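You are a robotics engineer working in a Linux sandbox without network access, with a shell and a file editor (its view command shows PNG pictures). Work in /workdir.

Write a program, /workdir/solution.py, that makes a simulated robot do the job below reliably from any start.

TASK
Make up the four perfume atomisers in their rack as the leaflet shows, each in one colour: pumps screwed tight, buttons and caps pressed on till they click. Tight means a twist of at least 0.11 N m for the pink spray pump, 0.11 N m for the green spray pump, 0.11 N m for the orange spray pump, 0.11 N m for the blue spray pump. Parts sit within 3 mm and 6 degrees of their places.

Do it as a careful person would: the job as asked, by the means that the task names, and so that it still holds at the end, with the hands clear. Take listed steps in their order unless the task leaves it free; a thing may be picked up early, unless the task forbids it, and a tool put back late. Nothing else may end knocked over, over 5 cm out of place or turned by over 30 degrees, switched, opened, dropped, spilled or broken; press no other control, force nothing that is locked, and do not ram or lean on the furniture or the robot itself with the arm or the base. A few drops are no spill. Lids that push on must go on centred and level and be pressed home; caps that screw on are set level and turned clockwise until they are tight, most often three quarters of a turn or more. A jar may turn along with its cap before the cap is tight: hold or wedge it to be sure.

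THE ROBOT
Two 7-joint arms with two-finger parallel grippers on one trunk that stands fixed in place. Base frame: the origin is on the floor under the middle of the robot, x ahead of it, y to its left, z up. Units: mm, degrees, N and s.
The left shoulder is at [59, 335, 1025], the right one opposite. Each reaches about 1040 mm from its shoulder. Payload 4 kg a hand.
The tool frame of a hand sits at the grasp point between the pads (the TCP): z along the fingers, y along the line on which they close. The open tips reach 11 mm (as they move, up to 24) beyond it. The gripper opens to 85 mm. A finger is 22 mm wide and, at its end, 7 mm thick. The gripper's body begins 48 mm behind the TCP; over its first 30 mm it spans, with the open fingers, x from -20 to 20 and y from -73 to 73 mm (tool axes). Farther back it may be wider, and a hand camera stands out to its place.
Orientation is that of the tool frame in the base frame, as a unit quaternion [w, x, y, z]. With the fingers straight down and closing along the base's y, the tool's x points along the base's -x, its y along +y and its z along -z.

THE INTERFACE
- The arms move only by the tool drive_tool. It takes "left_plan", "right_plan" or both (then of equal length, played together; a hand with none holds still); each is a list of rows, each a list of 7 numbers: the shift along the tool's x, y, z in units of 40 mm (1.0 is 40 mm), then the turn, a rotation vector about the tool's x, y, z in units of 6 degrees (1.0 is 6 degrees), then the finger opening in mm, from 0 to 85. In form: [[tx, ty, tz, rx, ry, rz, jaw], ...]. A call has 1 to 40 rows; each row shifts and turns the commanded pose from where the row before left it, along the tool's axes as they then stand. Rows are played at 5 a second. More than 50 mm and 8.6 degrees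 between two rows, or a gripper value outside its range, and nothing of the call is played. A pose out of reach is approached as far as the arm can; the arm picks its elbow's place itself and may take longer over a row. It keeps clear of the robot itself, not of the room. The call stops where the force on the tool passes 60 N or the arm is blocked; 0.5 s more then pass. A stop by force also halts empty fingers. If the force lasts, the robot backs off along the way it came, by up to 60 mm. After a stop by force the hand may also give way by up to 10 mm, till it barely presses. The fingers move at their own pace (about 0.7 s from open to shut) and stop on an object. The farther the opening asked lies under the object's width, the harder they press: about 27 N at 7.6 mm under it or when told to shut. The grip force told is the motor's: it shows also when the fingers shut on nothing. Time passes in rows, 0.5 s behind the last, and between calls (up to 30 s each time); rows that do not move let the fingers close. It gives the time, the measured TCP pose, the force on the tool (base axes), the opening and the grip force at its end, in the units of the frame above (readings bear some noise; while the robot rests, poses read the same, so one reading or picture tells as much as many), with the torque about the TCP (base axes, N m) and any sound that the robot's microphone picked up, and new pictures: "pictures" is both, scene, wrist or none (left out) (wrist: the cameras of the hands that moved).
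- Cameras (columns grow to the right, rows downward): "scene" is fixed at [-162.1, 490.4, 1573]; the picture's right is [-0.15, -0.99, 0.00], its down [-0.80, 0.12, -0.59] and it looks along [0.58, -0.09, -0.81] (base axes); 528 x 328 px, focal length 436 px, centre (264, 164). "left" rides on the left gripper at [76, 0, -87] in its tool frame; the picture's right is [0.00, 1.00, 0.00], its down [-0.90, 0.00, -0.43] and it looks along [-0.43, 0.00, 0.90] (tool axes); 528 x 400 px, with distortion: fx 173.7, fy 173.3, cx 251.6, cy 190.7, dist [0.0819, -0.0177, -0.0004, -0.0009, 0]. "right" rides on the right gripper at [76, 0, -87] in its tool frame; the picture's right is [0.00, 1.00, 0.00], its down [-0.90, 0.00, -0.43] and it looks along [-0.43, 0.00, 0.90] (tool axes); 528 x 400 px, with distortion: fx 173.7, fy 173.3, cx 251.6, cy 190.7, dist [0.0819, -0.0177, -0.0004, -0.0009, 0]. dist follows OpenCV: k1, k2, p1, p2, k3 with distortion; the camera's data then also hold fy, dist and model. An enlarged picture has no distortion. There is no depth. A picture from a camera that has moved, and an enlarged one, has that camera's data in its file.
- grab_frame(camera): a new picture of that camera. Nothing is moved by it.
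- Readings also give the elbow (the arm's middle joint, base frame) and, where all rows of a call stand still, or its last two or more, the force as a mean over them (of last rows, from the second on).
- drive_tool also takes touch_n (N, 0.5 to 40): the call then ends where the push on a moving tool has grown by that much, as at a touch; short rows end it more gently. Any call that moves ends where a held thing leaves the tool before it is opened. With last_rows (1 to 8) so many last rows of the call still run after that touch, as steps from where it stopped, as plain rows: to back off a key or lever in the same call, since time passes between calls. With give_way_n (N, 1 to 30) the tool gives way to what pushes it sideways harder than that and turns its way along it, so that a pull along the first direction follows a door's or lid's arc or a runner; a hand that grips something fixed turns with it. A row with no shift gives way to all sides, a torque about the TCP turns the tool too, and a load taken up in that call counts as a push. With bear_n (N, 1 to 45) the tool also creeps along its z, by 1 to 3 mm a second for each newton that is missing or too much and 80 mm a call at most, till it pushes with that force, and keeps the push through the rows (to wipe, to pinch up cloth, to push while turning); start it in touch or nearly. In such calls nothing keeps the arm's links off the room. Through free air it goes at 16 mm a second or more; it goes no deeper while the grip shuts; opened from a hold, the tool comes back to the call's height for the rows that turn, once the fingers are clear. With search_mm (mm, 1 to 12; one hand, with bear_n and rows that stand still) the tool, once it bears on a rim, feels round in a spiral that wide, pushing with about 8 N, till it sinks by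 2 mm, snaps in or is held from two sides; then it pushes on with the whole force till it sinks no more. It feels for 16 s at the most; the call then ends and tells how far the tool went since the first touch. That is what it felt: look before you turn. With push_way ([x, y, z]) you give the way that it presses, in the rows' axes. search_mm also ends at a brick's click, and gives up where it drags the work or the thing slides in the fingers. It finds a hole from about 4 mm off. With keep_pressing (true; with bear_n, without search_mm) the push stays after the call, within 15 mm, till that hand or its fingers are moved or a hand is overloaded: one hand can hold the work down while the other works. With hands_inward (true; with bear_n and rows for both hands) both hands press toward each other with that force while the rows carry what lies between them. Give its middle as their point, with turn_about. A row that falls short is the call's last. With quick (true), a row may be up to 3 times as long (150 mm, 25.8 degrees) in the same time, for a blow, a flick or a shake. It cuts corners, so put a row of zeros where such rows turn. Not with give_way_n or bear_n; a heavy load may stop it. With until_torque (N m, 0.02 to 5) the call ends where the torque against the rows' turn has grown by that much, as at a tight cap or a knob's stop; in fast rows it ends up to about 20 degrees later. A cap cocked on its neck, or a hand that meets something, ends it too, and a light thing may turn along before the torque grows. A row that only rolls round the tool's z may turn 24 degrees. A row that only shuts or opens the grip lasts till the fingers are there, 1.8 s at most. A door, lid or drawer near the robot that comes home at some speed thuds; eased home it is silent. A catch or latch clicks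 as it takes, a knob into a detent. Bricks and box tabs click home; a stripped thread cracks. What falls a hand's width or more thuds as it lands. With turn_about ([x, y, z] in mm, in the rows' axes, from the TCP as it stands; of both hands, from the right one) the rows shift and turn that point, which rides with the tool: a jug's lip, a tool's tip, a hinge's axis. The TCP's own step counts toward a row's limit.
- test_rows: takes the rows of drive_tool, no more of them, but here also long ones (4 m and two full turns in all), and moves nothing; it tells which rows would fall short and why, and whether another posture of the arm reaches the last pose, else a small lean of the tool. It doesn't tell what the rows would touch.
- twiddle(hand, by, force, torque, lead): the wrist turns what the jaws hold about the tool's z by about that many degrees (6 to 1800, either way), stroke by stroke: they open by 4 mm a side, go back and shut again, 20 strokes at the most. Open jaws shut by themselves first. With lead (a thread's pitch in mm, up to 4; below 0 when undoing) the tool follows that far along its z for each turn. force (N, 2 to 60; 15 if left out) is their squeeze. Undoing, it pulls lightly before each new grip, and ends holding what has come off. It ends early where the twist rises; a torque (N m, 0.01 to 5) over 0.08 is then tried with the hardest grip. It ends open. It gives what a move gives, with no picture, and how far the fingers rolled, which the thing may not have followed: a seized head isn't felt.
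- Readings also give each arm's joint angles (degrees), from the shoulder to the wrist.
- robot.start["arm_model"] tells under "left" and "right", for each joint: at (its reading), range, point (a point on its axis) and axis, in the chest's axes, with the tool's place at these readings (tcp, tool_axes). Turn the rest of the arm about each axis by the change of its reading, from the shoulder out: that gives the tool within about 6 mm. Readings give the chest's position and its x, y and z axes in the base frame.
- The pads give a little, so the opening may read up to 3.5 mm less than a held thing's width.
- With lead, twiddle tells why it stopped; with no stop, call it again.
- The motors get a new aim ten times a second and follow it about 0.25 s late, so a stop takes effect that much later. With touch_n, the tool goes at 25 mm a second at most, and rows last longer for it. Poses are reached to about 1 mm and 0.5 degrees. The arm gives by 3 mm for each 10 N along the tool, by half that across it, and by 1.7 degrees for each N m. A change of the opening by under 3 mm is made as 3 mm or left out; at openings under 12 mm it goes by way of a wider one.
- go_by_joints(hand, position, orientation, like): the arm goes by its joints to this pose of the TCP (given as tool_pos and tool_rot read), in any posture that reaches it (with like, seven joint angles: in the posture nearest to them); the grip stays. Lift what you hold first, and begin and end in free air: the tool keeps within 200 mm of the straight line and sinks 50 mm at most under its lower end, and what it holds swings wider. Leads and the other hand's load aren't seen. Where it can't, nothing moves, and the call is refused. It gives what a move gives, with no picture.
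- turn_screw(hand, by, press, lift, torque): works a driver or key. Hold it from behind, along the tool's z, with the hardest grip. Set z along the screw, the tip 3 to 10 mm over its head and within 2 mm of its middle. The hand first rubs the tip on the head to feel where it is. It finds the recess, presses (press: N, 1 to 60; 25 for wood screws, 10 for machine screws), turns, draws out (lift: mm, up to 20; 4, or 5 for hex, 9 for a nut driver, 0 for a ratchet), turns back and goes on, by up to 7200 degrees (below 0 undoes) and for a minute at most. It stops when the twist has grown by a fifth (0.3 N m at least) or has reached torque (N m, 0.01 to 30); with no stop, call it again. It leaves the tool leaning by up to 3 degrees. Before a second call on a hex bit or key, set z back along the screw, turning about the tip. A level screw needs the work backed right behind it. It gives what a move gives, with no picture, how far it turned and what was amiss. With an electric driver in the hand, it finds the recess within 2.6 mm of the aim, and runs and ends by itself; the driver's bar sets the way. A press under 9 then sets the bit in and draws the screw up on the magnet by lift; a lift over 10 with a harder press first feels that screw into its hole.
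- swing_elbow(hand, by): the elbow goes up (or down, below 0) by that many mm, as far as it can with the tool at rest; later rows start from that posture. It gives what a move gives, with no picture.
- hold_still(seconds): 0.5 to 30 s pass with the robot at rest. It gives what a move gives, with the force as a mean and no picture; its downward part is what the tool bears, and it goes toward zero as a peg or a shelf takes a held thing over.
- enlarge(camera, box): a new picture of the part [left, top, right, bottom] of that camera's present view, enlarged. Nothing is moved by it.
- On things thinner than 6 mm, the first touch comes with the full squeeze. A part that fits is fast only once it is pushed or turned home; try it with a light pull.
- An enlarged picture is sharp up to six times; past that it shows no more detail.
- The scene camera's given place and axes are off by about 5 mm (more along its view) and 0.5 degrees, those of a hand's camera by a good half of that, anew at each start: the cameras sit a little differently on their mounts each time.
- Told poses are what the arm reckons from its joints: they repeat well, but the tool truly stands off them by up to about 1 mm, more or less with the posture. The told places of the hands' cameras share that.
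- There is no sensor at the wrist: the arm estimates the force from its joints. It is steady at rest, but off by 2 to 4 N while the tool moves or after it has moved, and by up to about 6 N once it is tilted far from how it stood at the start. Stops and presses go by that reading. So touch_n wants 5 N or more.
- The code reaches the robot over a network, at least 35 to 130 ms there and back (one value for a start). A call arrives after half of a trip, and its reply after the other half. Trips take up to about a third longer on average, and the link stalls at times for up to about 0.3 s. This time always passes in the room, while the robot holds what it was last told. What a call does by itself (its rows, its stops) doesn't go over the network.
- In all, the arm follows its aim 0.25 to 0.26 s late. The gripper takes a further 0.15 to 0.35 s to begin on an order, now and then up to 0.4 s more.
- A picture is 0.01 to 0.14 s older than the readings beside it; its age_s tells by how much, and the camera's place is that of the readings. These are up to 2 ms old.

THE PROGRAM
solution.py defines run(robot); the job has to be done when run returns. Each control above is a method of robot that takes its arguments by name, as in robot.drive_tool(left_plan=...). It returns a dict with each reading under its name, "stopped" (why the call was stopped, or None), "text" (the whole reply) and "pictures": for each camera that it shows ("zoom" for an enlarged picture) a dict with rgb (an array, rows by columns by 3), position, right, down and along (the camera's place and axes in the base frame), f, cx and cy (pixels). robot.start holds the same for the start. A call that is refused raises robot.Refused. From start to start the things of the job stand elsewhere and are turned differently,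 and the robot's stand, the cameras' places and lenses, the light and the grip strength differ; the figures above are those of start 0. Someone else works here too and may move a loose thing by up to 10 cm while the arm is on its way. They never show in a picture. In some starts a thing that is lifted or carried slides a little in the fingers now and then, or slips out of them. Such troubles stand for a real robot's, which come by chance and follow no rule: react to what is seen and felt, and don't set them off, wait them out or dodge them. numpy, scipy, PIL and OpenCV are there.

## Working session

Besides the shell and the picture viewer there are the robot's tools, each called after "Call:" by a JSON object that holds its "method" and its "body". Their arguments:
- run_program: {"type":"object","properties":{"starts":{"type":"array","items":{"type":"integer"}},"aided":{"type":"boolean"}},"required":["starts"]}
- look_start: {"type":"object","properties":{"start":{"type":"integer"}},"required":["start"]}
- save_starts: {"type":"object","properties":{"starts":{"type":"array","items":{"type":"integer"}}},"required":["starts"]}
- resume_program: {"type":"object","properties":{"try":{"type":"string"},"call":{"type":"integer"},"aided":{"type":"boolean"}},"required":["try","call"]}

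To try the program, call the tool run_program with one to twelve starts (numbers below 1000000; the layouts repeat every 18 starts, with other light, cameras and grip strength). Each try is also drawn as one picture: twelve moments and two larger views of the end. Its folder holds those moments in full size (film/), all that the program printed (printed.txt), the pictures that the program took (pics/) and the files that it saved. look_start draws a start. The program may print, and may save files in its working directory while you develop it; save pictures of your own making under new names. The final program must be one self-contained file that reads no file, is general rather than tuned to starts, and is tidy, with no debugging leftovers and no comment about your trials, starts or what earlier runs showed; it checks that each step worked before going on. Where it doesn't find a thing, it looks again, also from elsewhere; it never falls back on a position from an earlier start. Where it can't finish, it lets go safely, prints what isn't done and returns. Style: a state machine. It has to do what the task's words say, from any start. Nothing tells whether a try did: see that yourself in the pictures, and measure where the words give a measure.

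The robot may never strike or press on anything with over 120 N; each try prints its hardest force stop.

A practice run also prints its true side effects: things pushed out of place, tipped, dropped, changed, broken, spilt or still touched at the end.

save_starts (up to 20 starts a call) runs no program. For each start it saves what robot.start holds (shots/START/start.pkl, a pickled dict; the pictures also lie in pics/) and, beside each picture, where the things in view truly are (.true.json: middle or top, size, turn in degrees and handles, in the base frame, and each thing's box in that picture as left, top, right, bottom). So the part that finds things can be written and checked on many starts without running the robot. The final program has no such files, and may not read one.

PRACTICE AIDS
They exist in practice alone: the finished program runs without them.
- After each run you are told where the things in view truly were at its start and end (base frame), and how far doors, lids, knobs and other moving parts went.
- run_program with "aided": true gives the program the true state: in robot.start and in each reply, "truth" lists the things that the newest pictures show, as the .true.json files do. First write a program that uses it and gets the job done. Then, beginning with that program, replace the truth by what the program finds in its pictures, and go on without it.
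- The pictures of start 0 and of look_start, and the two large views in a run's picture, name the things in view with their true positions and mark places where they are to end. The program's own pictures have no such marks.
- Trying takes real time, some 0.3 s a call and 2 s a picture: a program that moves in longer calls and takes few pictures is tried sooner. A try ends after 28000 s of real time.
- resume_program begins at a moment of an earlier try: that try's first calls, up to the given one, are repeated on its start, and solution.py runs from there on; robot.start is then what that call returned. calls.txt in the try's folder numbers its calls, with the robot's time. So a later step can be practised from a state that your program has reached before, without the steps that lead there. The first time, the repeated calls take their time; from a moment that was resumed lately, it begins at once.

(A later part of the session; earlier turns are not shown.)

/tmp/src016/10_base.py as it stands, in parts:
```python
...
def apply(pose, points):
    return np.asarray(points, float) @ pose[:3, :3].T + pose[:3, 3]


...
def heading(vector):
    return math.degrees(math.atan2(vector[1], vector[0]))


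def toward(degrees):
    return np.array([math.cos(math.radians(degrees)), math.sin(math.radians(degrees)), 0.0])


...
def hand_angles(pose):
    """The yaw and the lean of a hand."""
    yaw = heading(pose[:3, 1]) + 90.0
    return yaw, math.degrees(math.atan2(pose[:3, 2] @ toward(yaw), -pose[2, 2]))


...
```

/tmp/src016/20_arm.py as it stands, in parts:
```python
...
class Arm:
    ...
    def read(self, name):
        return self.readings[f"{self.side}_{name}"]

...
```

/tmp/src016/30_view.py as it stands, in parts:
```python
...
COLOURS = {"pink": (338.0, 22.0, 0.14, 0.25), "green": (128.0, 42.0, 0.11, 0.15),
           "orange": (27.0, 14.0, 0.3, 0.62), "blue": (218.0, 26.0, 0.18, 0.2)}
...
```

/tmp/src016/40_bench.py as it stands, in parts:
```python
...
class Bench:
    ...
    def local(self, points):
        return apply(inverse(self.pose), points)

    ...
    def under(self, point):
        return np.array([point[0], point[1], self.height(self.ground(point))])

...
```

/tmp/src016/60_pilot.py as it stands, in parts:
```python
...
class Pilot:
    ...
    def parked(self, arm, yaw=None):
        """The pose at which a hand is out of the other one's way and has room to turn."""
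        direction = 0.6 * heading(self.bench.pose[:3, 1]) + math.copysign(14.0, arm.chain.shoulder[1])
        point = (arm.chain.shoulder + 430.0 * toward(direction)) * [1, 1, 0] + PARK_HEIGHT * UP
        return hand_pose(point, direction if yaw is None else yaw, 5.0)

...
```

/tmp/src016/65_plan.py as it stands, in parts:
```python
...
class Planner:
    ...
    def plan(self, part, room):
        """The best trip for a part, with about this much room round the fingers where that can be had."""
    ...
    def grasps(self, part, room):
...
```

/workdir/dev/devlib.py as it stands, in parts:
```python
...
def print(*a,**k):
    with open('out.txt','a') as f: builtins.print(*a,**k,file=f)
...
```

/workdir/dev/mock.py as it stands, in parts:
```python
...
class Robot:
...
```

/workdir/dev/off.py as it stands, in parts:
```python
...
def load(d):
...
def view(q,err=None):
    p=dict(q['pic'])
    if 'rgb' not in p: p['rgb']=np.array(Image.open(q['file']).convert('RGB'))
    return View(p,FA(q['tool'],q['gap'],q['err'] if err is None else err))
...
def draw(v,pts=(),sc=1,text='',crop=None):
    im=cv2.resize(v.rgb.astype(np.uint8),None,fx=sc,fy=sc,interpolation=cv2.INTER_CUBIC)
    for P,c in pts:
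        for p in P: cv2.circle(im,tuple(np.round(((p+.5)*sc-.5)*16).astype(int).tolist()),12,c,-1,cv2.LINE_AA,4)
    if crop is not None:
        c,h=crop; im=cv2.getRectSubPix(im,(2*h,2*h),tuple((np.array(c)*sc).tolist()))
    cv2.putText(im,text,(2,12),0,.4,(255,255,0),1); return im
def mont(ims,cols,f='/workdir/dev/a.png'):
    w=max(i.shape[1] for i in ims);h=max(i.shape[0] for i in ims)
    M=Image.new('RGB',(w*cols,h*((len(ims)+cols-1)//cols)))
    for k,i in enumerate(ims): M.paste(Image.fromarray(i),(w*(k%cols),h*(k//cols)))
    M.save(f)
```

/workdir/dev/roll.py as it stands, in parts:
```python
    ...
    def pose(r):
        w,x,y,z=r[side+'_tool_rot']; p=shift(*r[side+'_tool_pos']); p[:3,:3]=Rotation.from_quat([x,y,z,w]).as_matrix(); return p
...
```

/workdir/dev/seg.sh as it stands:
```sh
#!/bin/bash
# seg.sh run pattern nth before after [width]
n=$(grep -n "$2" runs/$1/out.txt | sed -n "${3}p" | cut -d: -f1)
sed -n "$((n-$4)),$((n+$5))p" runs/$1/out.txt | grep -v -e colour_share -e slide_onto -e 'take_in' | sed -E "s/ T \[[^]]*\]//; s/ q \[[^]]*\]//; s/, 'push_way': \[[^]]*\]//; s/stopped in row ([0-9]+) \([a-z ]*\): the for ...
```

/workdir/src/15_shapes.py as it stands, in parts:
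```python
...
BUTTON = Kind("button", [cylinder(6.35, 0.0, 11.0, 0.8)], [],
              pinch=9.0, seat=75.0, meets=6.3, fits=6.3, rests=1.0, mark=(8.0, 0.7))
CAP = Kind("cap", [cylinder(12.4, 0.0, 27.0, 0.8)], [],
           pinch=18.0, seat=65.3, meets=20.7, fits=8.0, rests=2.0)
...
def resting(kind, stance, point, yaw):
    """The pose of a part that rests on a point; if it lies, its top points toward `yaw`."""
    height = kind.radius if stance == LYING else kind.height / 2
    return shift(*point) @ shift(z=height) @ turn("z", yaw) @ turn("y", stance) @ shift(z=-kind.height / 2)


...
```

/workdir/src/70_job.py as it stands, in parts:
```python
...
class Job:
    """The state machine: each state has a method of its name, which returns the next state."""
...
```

```bash
cd /workdir; for d in runs/01[68]_* runs/020_*; do grep -h "^   board" $d/out.txt | tail -1 | awk '{printf "%s ", $4$5}' | cut -c1-7; done | tr '\n' ' '; echo; dev/seg.sh 018_start33 'blue vial, CHECK' 1 42 3 170
```

```text
-484.82 757.21] 757.63] -414.74 757.97] -448.08 757.27] 757.12] 757.54] 756.66] 757.31] 755.29] 758.04] 756.45] 757.15] 757.57] 757.87] 756.97] 756.5]  -412.41 
 [find_mark<find_front] 0.0 of [0, 90] str [0.78 0. ] 
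 -> blue vial mid[554.66 1.17 786.97] st0 yaw0 top-3 sc0.98 d4.4 faced=True TRUE ([554.0, 1.0, 788.0], -90.0, 0)
== pick blue vial t=226.2
 [plan<pick] right pick[90. 10.] put[ 0. 10.] final=True open44 cost8 goal[723.75 -94.7 766.97] held[-6.95 -0. 55.39] 
 #125 drive l n23 t=231.9 p [477.4 435.5 999.5] e [ 0.43 0.4 -0.54] F [-1.1 0.4 -1. ] g 84.8 0.1 
 #126 drive r n19 t=237.0 p [554. -0.3 849.3] e [-0.68 1.31 1.45] F [-0.8 -0.2 0.2] g 44.4 0.0 
 #127 pic45 pick_blue_vial
 [settle<found_again] sup 0.68 blue vial mid[552.89 0.47 786.97] st0 yaw0 top-14 sc0.98 d4.4 faced=True TRUE ([554.0, 1.0, 788.0], -90.0, 0) 
 #128 drive r n1 t=238.1 p [552.2 -1.7 849.7] e [-0.68 0.63 1.87] F [-0.1 0.7 0.5] g 44.4 0.1 
 #129 drive r n9 t=240.6 p [552.3 -1.8 814.1] e [-0.58 0.53 1.41] F [-0.1 -0.3 1.1] g 44.4 0.2 {'touch_n': 9.0} 
 #130 drive r n1 t=242.3 p [552.6 -1.8 814.5] e [-0.28 0.53 1.81] F [-0.1 -0.5 0.8] g 28.0 23.6 
 #131 drive r n3 t=243.5 p [552.7 -2.2 835.1] e [-0.18 0.1 2.4 ] F [-1.3 -1.2 -2.1] g 28.0 24.0 
== insert blue vial t=243.5
 #132 drive r n19 t=248.0 p [676.4 -94.6 903.8] e [-0.07 0.32 1.3 ] F [ 0.4 -0.4 -0.4] g 28.0 24.0 
 #133 pic46 insert_blue_vial
 [seen_in_hand<check_hold] change [-0.04 -0.36 -0.01] rot[ 0.01 -0. -0.04] mid[678.56 -94.13 876.26] 
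 [check_hold<insert] held[-7.8 -0.36 57.04] TRUE ([679.0, -94.0, 877.0], -180.0, 0) 
 #134 pic47 insert_blue_vial
 [sight_pocket<insert] d[-1.1 -0.74 0. ] 
 #135 drive r n12 t=251.6 p [720.7 -95.5 849.7] e [0.28 0.35 1.19] F [ 0.5 0.5 -0.5] g 28.0 23.4 
 #136 drive r n1 t=252.4 p [719.5 -95.9 848.4] e [-0.88 0.45 1.42] F [ 1.6 -0.2 -0.3] g 28.0 23.7 
 #137 drive r n1 t=253.3 p [721. -95.3 847.2] e [-0.45 1.15 1.65] F [ 0. -1.1 0.3] g 28.0 23.6 
 #138 drive r n12 t=255.3 p [721.2 -95.6 841.6] e [-0.27 0.85 18.08] F [ 0.5 -0.8 1.3] g 28.0 23.0 {'touch_n': 6.0} ["TOUCH 7's line, as far along as the tool got"]
 #139 drive r n8 t=259.9 p [721.8 -97.9 824.6] e [ 0.6 -2.3 -17. ] F [ 0.3 -0.7 1.5] g 28.0 23.9 {'bear_n': 7.0, 'search_mm': 3.0} ['went since the first touch: [0.6, -2.
 [feed<insert] True TRUE [([725.0, -97.0, 798.0], -180.0, 1)] 
 #140 drive r n1 t=261.1 p [721.8 -97.9 824.6] e [0. 0. 0.] F [ 0.3 -0.8 1.2] g 44.4 0.2 
 #141 drive r n3 t=262.3 p [721.5 -97.8 860.1] e [-0.33 0.13 0.46] F [ 1.2 -0.5 -1. ] g 44.4 0.1 
== check blue vial t=262.3
 #142 drive r n9 t=265.5 p [ 582.8 -102.5 843.9] e [0.07 0.12 0.25] F [ 0.8 -2.9 2.3] g 84.8 0.1 
 #143 pic48 check_blue_vial
 [locate_stack<fault_seen] sup 0.67 n1 top767.0 d[ 0.06 -0.72 -0. ] r[-0. 0. 0.02] 
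 [find_mark<fault_seen] None of [0] str [0.05] 
 [fault_seen<check] it doesn't face the front 
 #144 drive r n6 t=267.6 p [ 593. -152.6 843.8] e [ 0.11 -0. 0.22] F [ 0.6 -1.3 1. ] g 84.8 0.0 
 #145 pic49 check_blue_vial
 [locate_stack<fault_seen] sup 0.60 n1 top767.0 d[ 0.13 -0.58 0. ] r[-0. -0. -0.06] 
 [find_mark<fault_seen] None of [0] str [0.03] 
 [fault_seen<check] it doesn't face the front 
blue vial, CHECK: it doesn't face the front
== recover blue vial t=267.6
 #146 hold_ r n0 t=269.0 p [ 592.9 -152.5 843.7] e [0.01 0.1 0.12] F [ 0.6 -1.4 1.2] g 84.8 0.0 {'seconds': 0.5} 
 #147 hold_ r n0 t=270.1 p [ 592.9 -152.5 843.7] e [0. 0. 0.] F [ 0.6 -1.1 1. ] g 84.8 0.0 {'seconds': 0.5} 
```

```bash
cd /workdir; grep -h "^   board" runs/01[68]_*/out.txt runs/020_*/out.txt | sed -E 's/.* ([0-9.]+) *\].*/\1/' | tr '\n' ' '; cat > dev/t1.py <<'E'
exec(open('/workdir/dev/off.py').read())
L=load('018_start33')
ims=[]
for i in (43,44,45):
    q=L[i-1]; v=view(q); print(q['tag'])
    ims.append(draw(v,[],1,str(i)))
mont(ims,3)
E
python3 dev/t1.py
```

```text
756.39 757.21 757.63 757.19 757.97 756.55 757.27 757.12 757.54 756.66 757.31 755.29 758.04 756.45 757.15 757.57 757.87 756.97 756.5 757.47 seek_blue_vial
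face_blue_vial
pick_blue_vial
```

View /workdir/dev/a.png

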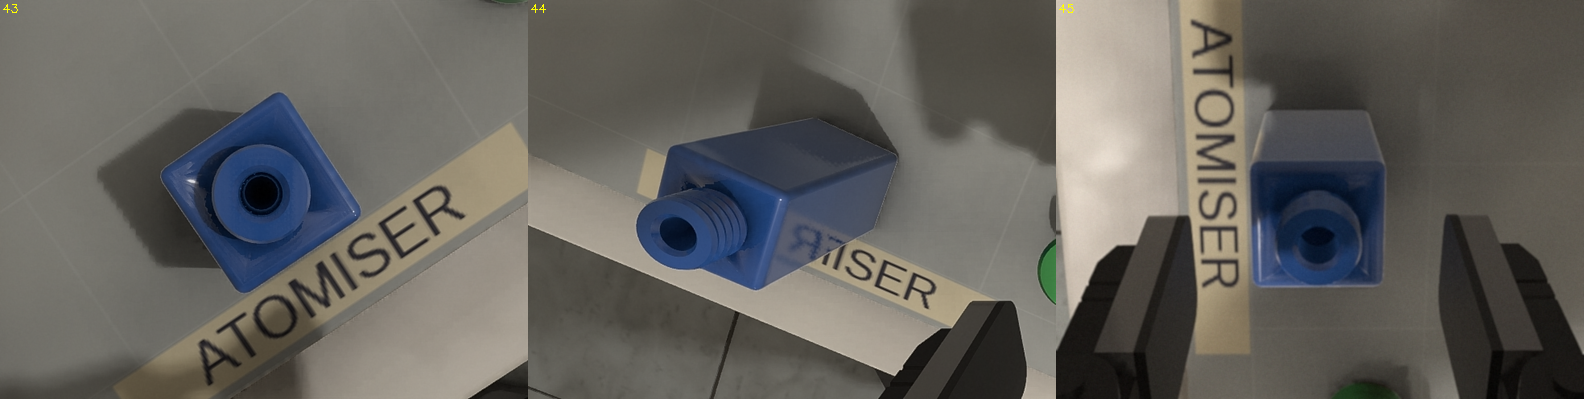

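```bash
cd /workdir; grep -n "orange button" runs/018_start27/out.txt | grep -v "settle<" | cut -c1-190 | head -30; echo; grep -n -v "^ " runs/018_start29/out.txt | grep -v "==" | cut -c1-150
```

```text
30:      orange button mid[326.8  780.09 744.8 ] st90 yaw138 top148 sc0.43 d0.9 faced=False TRUE ([327.0, 782.0, 746.0], 48.0, 90)
849:== seek orange button t=929.9 wall=2095
855:   -> orange button mid[327.64 780.95 744.8 ] st90 yaw-29 top138 sc0.75 d5.7 faced=False TRUE ([327.0, 782.0, 746.0], 48.0, 90)
856:== face orange button t=934.2 wall=2101
858:   -> orange button mid[327.64 780.95 744.8 ] st90 yaw-29 top138 sc0.75 d5.7 faced=False TRUE ([327.0, 782.0, 746.0], 48.0, 90)
859:== pick orange button t=934.2 wall=2102
860:orange button, PICK: no hand can take it
861:== recover orange button t=934.2 wall=2102
867:== seek orange button t=940.1 wall=2106
873:   -> orange button mid[327.04 780.89 744.8 ] st90 yaw-108 top138 sc0.73 d5.7 faced=False TRUE ([327.0, 782.0, 746.0], 48.0, 90)
874:== face orange button t=941.9 wall=2110
876:   -> orange button mid[327.04 780.89 744.8 ] st90 yaw-108 top138 sc0.73 d5.7 faced=False TRUE ([327.0, 782.0, 746.0], 48.0, 90)
877:== pick orange button t=941.9 wall=2110
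878:orange button, PICK: no hand can take it
879:== recover orange button t=941.9 wall=2111
885:== seek orange button t=947.9 wall=2115
891:   -> orange button mid[327.05 780.89 744.8 ] st90 yaw-38 top138 sc0.68 d5.7 faced=False TRUE ([327.0, 782.0, 746.0], 48.0, 90)
892:== face orange button t=949.6 wall=2118
894:   -> orange button mid[327.05 780.89 744.8 ] st90 yaw-38 top138 sc0.68 d5.7 faced=False TRUE ([327.0, 782.0, 746.0], 48.0, 90)
895:== pick orange button t=949.6 wall=2119
908:== set_down orange button t=969.0 wall=2164
917:== seek orange button t=981.4 wall=2178
923:   -> orange button mid[568.27 280.52 761.95] st0 yaw0 top135 sc1.00 d5.1 faced=False TRUE ([569.0, 280.0, 763.0], 72.0, 0)
924:== face orange button t=984.5 wall=2182
953:   -> orange button mid[568.27 280.52 761.95] st0 yaw72 top135 sc1.00 d5.1 faced=True TRUE ([569.0, 280.0, 763.0], 72.0, 0)
954:== pick orange button t=997.2 wall=2197
965:== insert orange button t=1006.4 wall=2206
978:== press orange button t=1016.8 wall=2222
984:== check orange button t=1023.7 wall=2233
995:   -> orange button mid[568.73 453.59 846.95] st0 yaw-45 top34 sc1.00 d5.1 faced=True TRUE ([570.0, 454.0, 849.0], -45.0, 0)

972:green button, CHECK: it isn't in its place
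999:green button, PICK: the left arm has no way to [823.  21. 802.]
1018:green button, PICK: the left arm has no way to [823.  21. 802.]
1531:All four atomisers are made up.
```

```bash
cd /workdir; cat dev/mock.py; cat dev/mockall.sh; sed -n '895,907p' runs/018_start27/out.txt | cut -c1-200; ls shots | head -30 | tr '\n' ' '
```

```text
exec(open('/workdir/dev/off.py').read())
import time,traceback,copy
from collections import Counter
VERB=int(os.environ.get('V',0))
def world(s):
    T={}
    for c in ['scene','left','right']:
        for t in json.load(open(f'/workdir/shots/{s}/pics/000_{c}.true.json'))['things']: T[t['name']]=t
    B=true_board(T); W=[]
    extra={(11,'green',BUTTON):(781,-73),(11,'pink',BUTTON):(785,-117)}
    for k in KINDS:
        for c in COLOURS:
            n=[n for n in T if n.startswith(c) and n.endswith(k.name)]
            if not n:
                xy=extra.get((s,c,k),tuple(apply(B,[-240,-20,0])[:2])); W.append(Part(c,k,resting(k,0,[*xy,758],30),detail=5)); continue
            t=T[n[0]]; z=t['foot_top_z'][0]+(40 if k is PUMP else 0)
            W.append(Part(c,k,resting(k,t['tilt'],[*t['centre'][:2],round(z)],t['yaw']),detail=5))
    return B,W
class Ref(Exception): pass
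class Robot:
    Refused=Ref
    def __init__(s,n):
        s.start=pickle.load(open(f'/workdir/shots/{n}/start.pkl','rb')); s.B,s.W=world(n); s.t=0; s.st=Counter()
        s.ch={a:Chain(s.start['arm_model'][a],np.array(s.start['chest position'])) for a in('left','right')}
        s.q={a:np.array(s.start[a+'_joint angles']) for a in s.ch}; s.gap={a:85. for a in s.ch}
        s.P={}
        for a in s.ch:
            w,x,y,z=s.start[a+'_tool_rot']; P=shift(*s.start[a+'_tool_pos']); P[:3,:3]=Rotation.from_quat([x,y,z,w]).as_matrix(); s.P[a]=P
        s.held=None; s.minm=99; s.minc=99; s.turn=0
    def reply(s,stopped=None,text=''):
        r=dict(stopped=stopped,text=text,pictures={'zoom':None})
        for a in s.ch:
            x,y,z,w=Rotation.from_matrix(s.P[a][:3,:3]).as_quat()
            r.update({a+'_tool_pos':s.P[a][:3,3].copy(),a+'_tool_rot':[w,x,y,z],a+'_joint angles':s.q[a].copy(),a+'_finger_gap':s.gap[a]})
        return r
    def drive_tool(s,left_plan=None,right_plan=None,**o):
        a='left' if left_plan else 'right'; rows=left_plan or right_plan; s.t+=.7+.2*len(rows)
        if 'until_torque' in o:
            s.turn+=1
            return s.reply('torque')
        for r in rows:
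            m=np.array(r[:6])*ROW_UNITS
            if np.linalg.norm(m[:3])>50 or np.linalg.norm(m[3:])>8.6: raise Ref(f'row {m}')
            s.P[a]=s.P[a]@twist(m); s.q[a],mg=s.ch[a].follow(s.q[a],[s.P[a]])
            if mg<s.minm: s.minm=mg; s.whereM=(STATE[0],a,s.q[a].round())
            if s.held and s.held[0]==a: s.held[1].pose=s.P[a]@s.held[2]
            c=apply(s.P[a],[0,0,PINCH]); near=[p for p in s.W if p.kind.coloured[0].distance(apply(inverse(p.pose),c))<8]
            if r[6]<s.gap[a] and near and r[6]<2*near[0].kind.radius and not s.held:
                p=min(near,key=lambda p:(-KINDS.index(p.kind))); s.gap[a]=width_of(p,hand_angles(s.P[a])[0]); s.held=(a,p,inverse(s.P[a])@p.pose)
            elif not(s.held and s.held[0]==a) or r[6]>s.gap[a]:
                if s.held and s.held[0]==a:
                    p=s.held[1]; s.held=None
                    if p.stance==0: p.pose=shift(*p.pose[:3,3])@turn('z',heading(p.pose[:3,0]))
                s.gap[a]=r[6]
            bodies=[b for p in s.W if not(s.held and p is s.held[1]) for b in p.bodies]+[(x,s.B) for x in(RACK,LEAFLET,*BATTENS)]
            cl=clearance(apply(s.P[a],hand_cloud(round(s.gap[a]))),bodies)
            if s.held and s.held[0]==a:
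                h=s.held[1]; cl=min(cl,clearance(apply(h.pose,h.kind.cloud[::2]),[b for p in s.W if p.colour!=h.colour for b in p.bodies]))
            if cl<s.minc: s.minc=cl; s.whereC=(STATE[0],a)
        return s.reply(text='heard: snap' if 'bear_n' in o else '')
    def hold_still(s,seconds): s.t+=seconds; return s.reply()
    def enlarge(s,**k): s.t+=.2; s.st['pic']+=1; return s.reply()
    def go_by_joints(s,hand,position,orientation,like):
        w,x,y,z=orientation; P=shift(*position); P[:3,:3]=Rotation.from_quat([x,y,z,w]).as_matrix()
        s.P[hand]=P; s.q[hand]=s.ch[hand].follow(like,[P,P])[0]; s.t+=8; s.st['swing'+('H' if s.held else '')]+=1
        if s.held: s.held[1].pose=P@s.held[2]
        return s.reply()
class View:
    def __init__(s,p,arm=None):
        if arm: s.tool=arm.pose; s.eye=(arm.pose@CAMERA)[:3,3]
R=None; STATE=['']
def truep(part): return next(p for p in R.W if p.colour==part.colour and p.kind is part.kind)
def camera_offset(v): return np.zeros(3)
def guess_racks(v): return [(6,R.B)]
def slide_onto_edges(v,s,pose,*a): return pose
def fit(v,s,pose,*a,**k): return pose,1
def dot_colours(v,p): return list(COLOURS)
def colour_share(v,p): return 1
def points_backward(v,p): return False
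def locate_stack(v,parts,b): return np.eye(4),1
def seen_in_hand(v,k,h): return h
def take_in(v,b):
    for p in R.W:
        if not any(f.colour==p.colour and f.kind is p.kind for f in b.fitted+b.loose):
            q=replace(p)
            if p.stance==0 and p.kind.mark: q.pose=p.pose@turn('z',90*(hash(p.colour)%4))
            b.loose.append(q)
def find_mark(v,p,turns):
    d=wrap(heading(truep(p).pose[:3,0])-heading(p.pose[:3,0]))
    return d if turns and min(abs(wrap(d-t)) for t in turns)<5 else None
def wrapstate(n):
    f=getattr(Job,n)
    def g(self):
        STATE[0]=f'{n} {self.step.colour} {self.step.kind.name}'; t=R.t; c=time.time()
        try: return f(self)
        finally:
            R.st[n]+=1; TT[n]+=R.t-t
            if VERB>1 or VERB and n=='pick' and self.transfer:
                x=self.transfer
                print('  ',STATE[0],round(R.t-t),f'cpu{time.time()-c:.1f}',x and n=='pick' and (x.arm.side,x.final,np.round(hand_angles(x.pick)),np.round(hand_angles(x.put)),x.opening,round(x.cost),self.bench.local(x.goal[:3,3]).round()))
    setattr(Job,n,g)
for st in State: wrapstate(st.name.lower())
if __name__=='__main__':
  for n in map(int,sys.argv[1:]):
    R=Robot(n); TT=Counter(); c=time.time()
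    if os.environ.get('MESS'):
        rng=np.random.default_rng(n+int(os.environ['MESS'])*100); b=Bench(R.B)
        for p in [R.W[i] for i in rng.permutation(16)[:6]]:
            for _ in range(200):
                pt=b.under(p.middle+rng.uniform(30,100)*toward(rng.uniform(0,360)))
                st=90 if p.kind is PUMP else rng.choice([0,0,90] if p.kind is VIAL else [0,90,180])
                pose=resting(p.kind,st,pt,rng.uniform(0,360)); cl=apply(pose,p.kind.cloud)
                if all(b.ground(x) is BOARD for x in cl[::9]) and clearance(cl,[x for o in R.W if o is not p for x in o.bodies]+[(x,R.B) for x in(RACK,STAND,*BATTENS)])>12: p.pose=pose; break
    try: run(R)
    except Exception: traceback.print_exc()
    print(n,'t',round(R.t),'cpu',round(time.time()-c),'margin',round(R.minm,1),R.whereM,'clear',round(R.minc,1),R.whereC,{k:v for k,v in R.st.items() if k in('swing','swingH','set_down','pic','recover','survey')})
    if VERB: print({k:round(v) for k,v in TT.items()})
cd /workdir; (python3 dev/mock.py 0 1 2 3 4 5 6 7 8 > /tmp/m1.txt 2>&1 &  python3 dev/mock.py 9 10 11 12 13 14 15 16 17 > /tmp/m2.txt 2>&1; wait); cat /tmp/m1.txt /tmp/m2.txt | uniq -c | grep -v "All four" | sed 's/array([^)]*)//'
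== pick orange button t=949.6 wall=2119
    [plan<pick] left pick[-42.  60.] put[ -6. -15.] final=False open29 cost68 goal[566.68 280.9  757.88] held[-1.65 -0.   27.34] cpu0.8
  #535 drive l n12 t=954.6 p [ 386.3  612.4 1000.1] e [1.6  0.57 0.08] F [1.6 0.  0.2] T [-0.09  0.36 -0.01] g 29.7 0.0 q [-64  19 -30  96  11  63 -11]  
  #536 go_by l n0 t=960.5 p [384.7 612.4 999.9] e [-0.    0.57 -0.12] F [ 0.9 -0.4  0.7] T [-0.08  0.21 -0.01] g 29.7 0.1 q [-46  19  -1  92  -5  69  89]  
  #537 drive l n15 t=964.0 p [313.8 792.9 778.9] e [-0.44  0.28  0.15] F [2.2 0.2 2.8] T [-0.1   0.48  0.03] g 29.7 0.1 q [-89  75 -10  55 -35  91 139]  
  #538 pic94 pick_orange_button
    [slide_onto_edges<found_again] d[0.12 1.43 0.  ] r[0. 0. 0.] 
    [settle<found_again] sup 0.73 orange button mid[327.5  782.72 744.8 ] st90 yaw130 top138 sc0.68 d5.7 faced=False TRUE ([327.0, 782.0, 746.0], 48.0, 90) 
    [colour_share<found_again] 0.89 
  #539 drive l n1 t=965.0 p [315.2 794.7 779. ] e [0.45 0.25 0.33] F [ 3.7 -0.3  2.1] T [ 0.17  0.58 -0.09] g 29.7 0.1 q [-89  76 -10  55 -35  92 138]  
  #540 drive l n5 t=966.5 p [313.5 795.6 761.3] e [-1.24  1.14  1.45] F [2.7 2.5 6.5] T [-0.03  0.74 -0.14] g 29.7 0.3 q [-89  78 -10  53 -35  91 139] {'touch_n': 9.0} 
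  #541 drive l n1 t=967.7 p [312.7 794.9 761.6] e [-2.04  0.44  1.75] F [ 0.  -0.6  8.1] T [-0.15  0.74  0.06] g 12.9 33.6 q [-89  78 -10  53 -35  91 139]  
  #542 drive l n3 t=969.0 p [315.  794.8 779.6] e [ 0.26  0.34 -0.24] F [ 0.7  1.5 -0.2] T [-0.49  0.25  0.12] g 12.9 33.9 q [-89  76 -10  54 -35  92 138]  
0 1 10 11 12 13 14 15 16 17 2 3 4 5 6 7 8 9 
```

```bash
cd /workdir; cat > dev/t2.py <<'E'
import sys; sys.argv=sys.argv[:1]
src=open('/workdir/dev/mock.py').read().split("if __name__")[0]; exec(src)
R=Robot(9); job=Job(R); b=job.bench; b.pose=R.B; b.colours=list(COLOURS)
job.pilot.out=[job.arms[0]]
a=job.arms[0]; a.aim=job.pilot.parked(a)
p=next(p for p in R.W if p.colour=='orange' and p.kind is BUTTON)
print(b.local(p.middle), heading(p.pose[:3,2]))
b.loose=[q for q in R.W if q.kind in(BUTTON,CAP)]
base=p.pose.copy()
for top in (138,-42):
  for d in (-3,-2,-1,0,1,2):
    pt=b.under(apply(base,[0,0,5.5])+d*toward(135))
    p.pose=resting(BUTTON,90,pt,top)
    g=list(job.planner.grasps(p,5))
    try: t=job.planner.plan(p,5); r=(np.round(hand_angles(t.pick)),t.put_lean,round(t.cost))
    except Setback as e: r=e
    print(top,d,b.local(p.middle).round(1),len(g),sorted({(round(hand_angles(x.pick)[0]),round(hand_angles(x.pick)[1])) for x in g}),r)
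E
python3 dev/t2.py
```

```text
[-371.73   98.18  -12.65] 48.00000000000001
138 -3 [-368.7   98.2  -11.6] 0 [] no hand can take it
138 -2 [-369.7   98.2  -11.6] 0 [] no hand can take it
138 -1 [-370.7   98.2  -11.6] 1 [(-42, 60)] (array([-42.,  60.]), -15, 44)
138 0 [-371.7   98.2  -11.6] 9 [(-42, -10), (-42, 0), (-42, 10), (-42, 20), (-42, 60), (138, -15), (138, -10), (138, 0), (138, 10)] (array([-42.,  60.]), -15, 44)
138 1 [-372.7   98.2  -11.6] 10 [(-42, -10), (-42, 0), (-42, 10), (-42, 20), (-42, 60), (138, -15), (138, -10), (138, 0), (138, 10), (138, 20)] (array([-42.,  60.]), -15, 44)
138 2 [-373.7   98.2  -11.6] 10 [(-42, -10), (-42, 0), (-42, 10), (-42, 20), (-42, 60), (138, -15), (138, -10), (138, 0), (138, 10), (138, 20)] (array([138., -15.]), 60, 41)
-42 -3 [-368.7   98.2  -11.6] 0 [] no hand can take it
-42 -2 [-369.7   98.2  -11.6] 0 [] no hand can take it
-42 -1 [-370.7   98.2  -11.6] 0 [] no hand can take it
-42 0 [-371.7   98.2  -11.6] 0 [] no hand can take it
-42 1 [-372.7   98.2  -11.6] 0 [] no hand can take it
-42 2 [-373.7   98.2  -11.6] 0 [] no hand can take it
```

```bash
cd /workdir; grep -n "out of reach\|at the end\|joint 4" runs/01[68]_*/out.txt | cut -c1-330 | head; grep -n -v "^ " runs/018_start34/out.txt | grep -v "==" | cut -c1-150
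```

```text
runs/018_start34/out.txt:822:  #501 drive r n8 t=956.4 p [722.1  -6.5 909.9] e [-3.2  -3.23 23.66] F [-0.9 -0.6  0.4] T [ 0.   -0.06  0.02] g 12.8 39.1 q [ 24  74 -28   4  24  98  34]  ['right hand out of reach, approached as far as the arm can: row 4 (row 4: joint 4 at its end (1 is at the shoulder); short by 4.0 mm and 1.0 deg
runs/018_start34/out.txt:825:  #504 drive r n1 t=959.4 p [723.4  -3.9 885.4] e [-3.61 -1.25  0.63] F [ 0.2 -1.7  0.7] T [0.36 0.05 0.06] g 12.8 39.8 q [ 25  76 -25   2  22  97  34]  ['right hand out of reach, approached as far as the arm can: row 1 (row 1: joint 4 at its end (1 is at the shoulder); short by 4.0 mm and 0.0 degree
851:pink button, CHECK: it isn't in its place
1418:All four atomisers are made up.
```

```bash
cd /workdir; dev/seg.sh 018_start34 'right hand out of reach' 1 22 12 190
```

```text
 [fit_nozzle<find_mark] 149.9 -> 149.63391092602888 
 [find_mark<find_front] 149.63391092602888 of 30 str 0.8952220678329468 
 -> pink button mid[558.47 75.9 762. ] st0 yaw150 top-29 sc0.88 d4.9 faced=True TRUE ([559.0, 77.0, 763.0], 150.0, 0)
== pick pink button t=938.6
 [plan<pick] right pick[-60. 20.] put[60. 20.] final=True open29 cost7 goal[722.37 -3.66 841.5 ] held[-4.04 0. 27.11] 
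 #492 drive r n16 t=943.9 p [555.9 80.3 799.7] e [ 0.15 -0.38 -0.5 ] F [-1. -0.6 1.2] g 29.6 0.0 
 #493 pic82 pick_pink_button
 [settle<found_again] sup 0.83 pink button mid[558.42 78.14 762. ] st0 yaw150 top117 sc0.88 d4.9 faced=True TRUE ([559.0, 77.0, 763.0], 150.0, 0) 
 #494 drive r n1 t=944.9 p [555.2 82.5 799.4] e [-0.55 -0.4 -0.84] F [ 0.1 -0.4 1.4] g 29.6 0.0 
 #495 drive r n5 t=946.5 p [555.7 82.6 783.2] e [-0.04 -0.31 -0.11] F [-0.1 0.5 2.2] g 29.6 0.0 {'touch_n': 9.0} 
 #496 drive r n1 t=947.9 p [555.6 82.7 783.7] e [-0.14 -0.21 0.39] F [-0.4 -0.9 3.1] g 12.8 40.2 
 #497 drive r n3 t=949.3 p [556.5 82.9 803.6] e [ 0.78 -0.04 0.3 ] F [-0.3 -1.3 -0.7] g 12.8 39.7 
== insert pink button t=949.3
 #498 drive r n22 t=954.3 p [697.5 -48.4 905. ] e [ 0.32 -1.12 -0.03] F [ 0. -0.7 -0.8] g 12.8 39.9 
 #499 pic83 insert_pink_button
 [seen_in_hand<check_hold] change [-1.39 0.5 4.68] rot[-0. 14.98 0.03] mid[700.15 -44.98 878.26] 
 [check_hold<insert] held[-5.65 0.5 32.07] TRUE ([701.0, -43.0, 884.0], -90.0, 0) 
 #500 pic84 insert_pink_button
 [locate_stack<sight_pocket] sup 0.74 n2 top816.8 d[ 2. -2.31 0. ] r[-0. 0. -0.02] 
 [sight_pocket<insert] d[ 2. -2.31 0. ] 
 #501 drive r n8 t=956.4 p [722.1 -6.5 909.9] e [-3.2 -3.23 23.66] F [-0.9 -0.6 0.4] g 12.8 39.1 ['right hand out of reach, approached as far as the arm can: row 4 (row 4: joint 4 at its end
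 #502 hold_ r n0 t=957.5 p [722.5 -6.8 909.8] e [-2.8 -3.53 23.56] F [-1. -0.7 0.5] g 12.8 39.9 {'seconds': 0.5} 
 #503 drive r n1 t=958.6 p [723.5 -3.9 885.4] e [-1.89 -0.65 -0.85] F [-0.1 -1.8 0.7] g 12.8 39.9 
 #504 drive r n1 t=959.4 p [723.4 -3.9 885.4] e [-3.61 -1.25 0.63] F [ 0.2 -1.7 0.7] g 12.8 39.8 ['right hand out of reach, approached as far as the arm can: row 1 (row 1: joint 4 at its end
 #505 drive r n1 t=960.2 p [724.4 -3.2 884.3] e [-4.28 -1.25 1.01] F [-0.2 -1.5 0.2] g 12.8 39.9 
 #506 drive r n5 t=961.8 p [725.4 -2.6 875.4] e [-3.29 -0.66 1.45] F [-0.8 -0.8 2.2] g 12.8 40.0 {'touch_n': 6.0} 
 [feed<insert] True TRUE [([725.0, -5.0, 814.0], -64.0, 0), ([727.0, -2.0, 854.0], -89.0, 15)] 
== press pink button t=961.8
 #507 drive r n8 t=964.0 p [725.9 -2.5 875.3] e [-2.79 -0.56 1.35] F [-2.6 -0.3 14.5] g 12.8 39.9 {'bear_n': 14.0} 
 #508 drive r n8 t=966.1 p [727.3 -0.8 867.9] e [ 1.4 1.7 -7.4] F [-2.1 1. 20.7] g 12.8 39.8 {'bear_n': 22.0} 
 #509 drive r n8 t=968.3 p [727.8 0.1 865.5] e [ 0.5 0.9 -2.4] F [-3.7 0.6 30.3] g 12.8 40.0 {'bear_n': 30.0} 
 #510 drive r n8 t=970.5 p [727.7 0.1 865.4] e [-0.1 0. -0.1] F [-4.2 0.2 35.7] g 12.8 40.1 {'bear_n': 36.0} 
 #511 drive r n1 t=972.8 p [726.9 0.5 865.4] e [-0.8 0.4 0. ] F [-0.8 -0.4 0.9] g 29.6 0.1 
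```

```bash
cd /workdir; python3 - <<'E'
import re,glob
R=[]
for d in sorted(glob.glob('runs/018_*')):
    L=open(d+'/out.txt').read().splitlines(); st=''
    for i,l in enumerate(L):
        if l.startswith('=='): st=l.split()[1]
        if '[fit<fit_nozzle]' in l:
            s=float(re.search(r'sup (\S+)',l)[1]); a=float(L[i+1].split('-> ')[1].split()[0])
            j=max(k for k in range(i) if 'settle<' in L[k]); m=re.search(r'yaw(\S+) .*TRUE \(.*\], (\S+), (\S+)\)',L[j])
            e=(float(m[1])+a-float(m[2])+180)%360-180
            R.append((s,e,st,d[5:],re.search(r'str (\S+)',L[i+2])[1][:4]))
print(len(R))
for r in sorted(R)[:22]: print('%.2f %.1f %s %s %s'%r)
E
```

```text
122
0.45 156.6 face 018_start18 0.85
0.56 -32.0 face 018_start31 0.50
0.67 -1.1 check 018_start21 0.77
0.67 -0.7 check 018_start18 0.77
0.75 -1.4 check 018_start33 0.77
0.75 -0.8 check 018_start29 0.80
0.75 2.1 check 018_start21 0.91
0.79 -1.4 check 018_start20 0.80
0.80 0.1 face 018_start19 0.78
0.80 1.3 face 018_start34 1.0
0.82 1.4 face 018_start34 0.82
0.83 -0.6 face 018_start23 0.74
0.85 0.8 face 018_start20 1.0
0.88 -0.4 face 018_start18 0.88
0.92 0.5 face 018_start20 1.0
0.95 1.9 face 018_start35 0.73
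0.96 -0.2 check 018_start29 0.92
1.00 -1.3 face 018_start33 0.91
1.00 -1.2 face 018_start21 0.72
1.00 -1.2 check 018_start33 0.88
1.00 -1.0 check 018_start21 0.88
1.00 -0.9 check 018_start21 0.77
```

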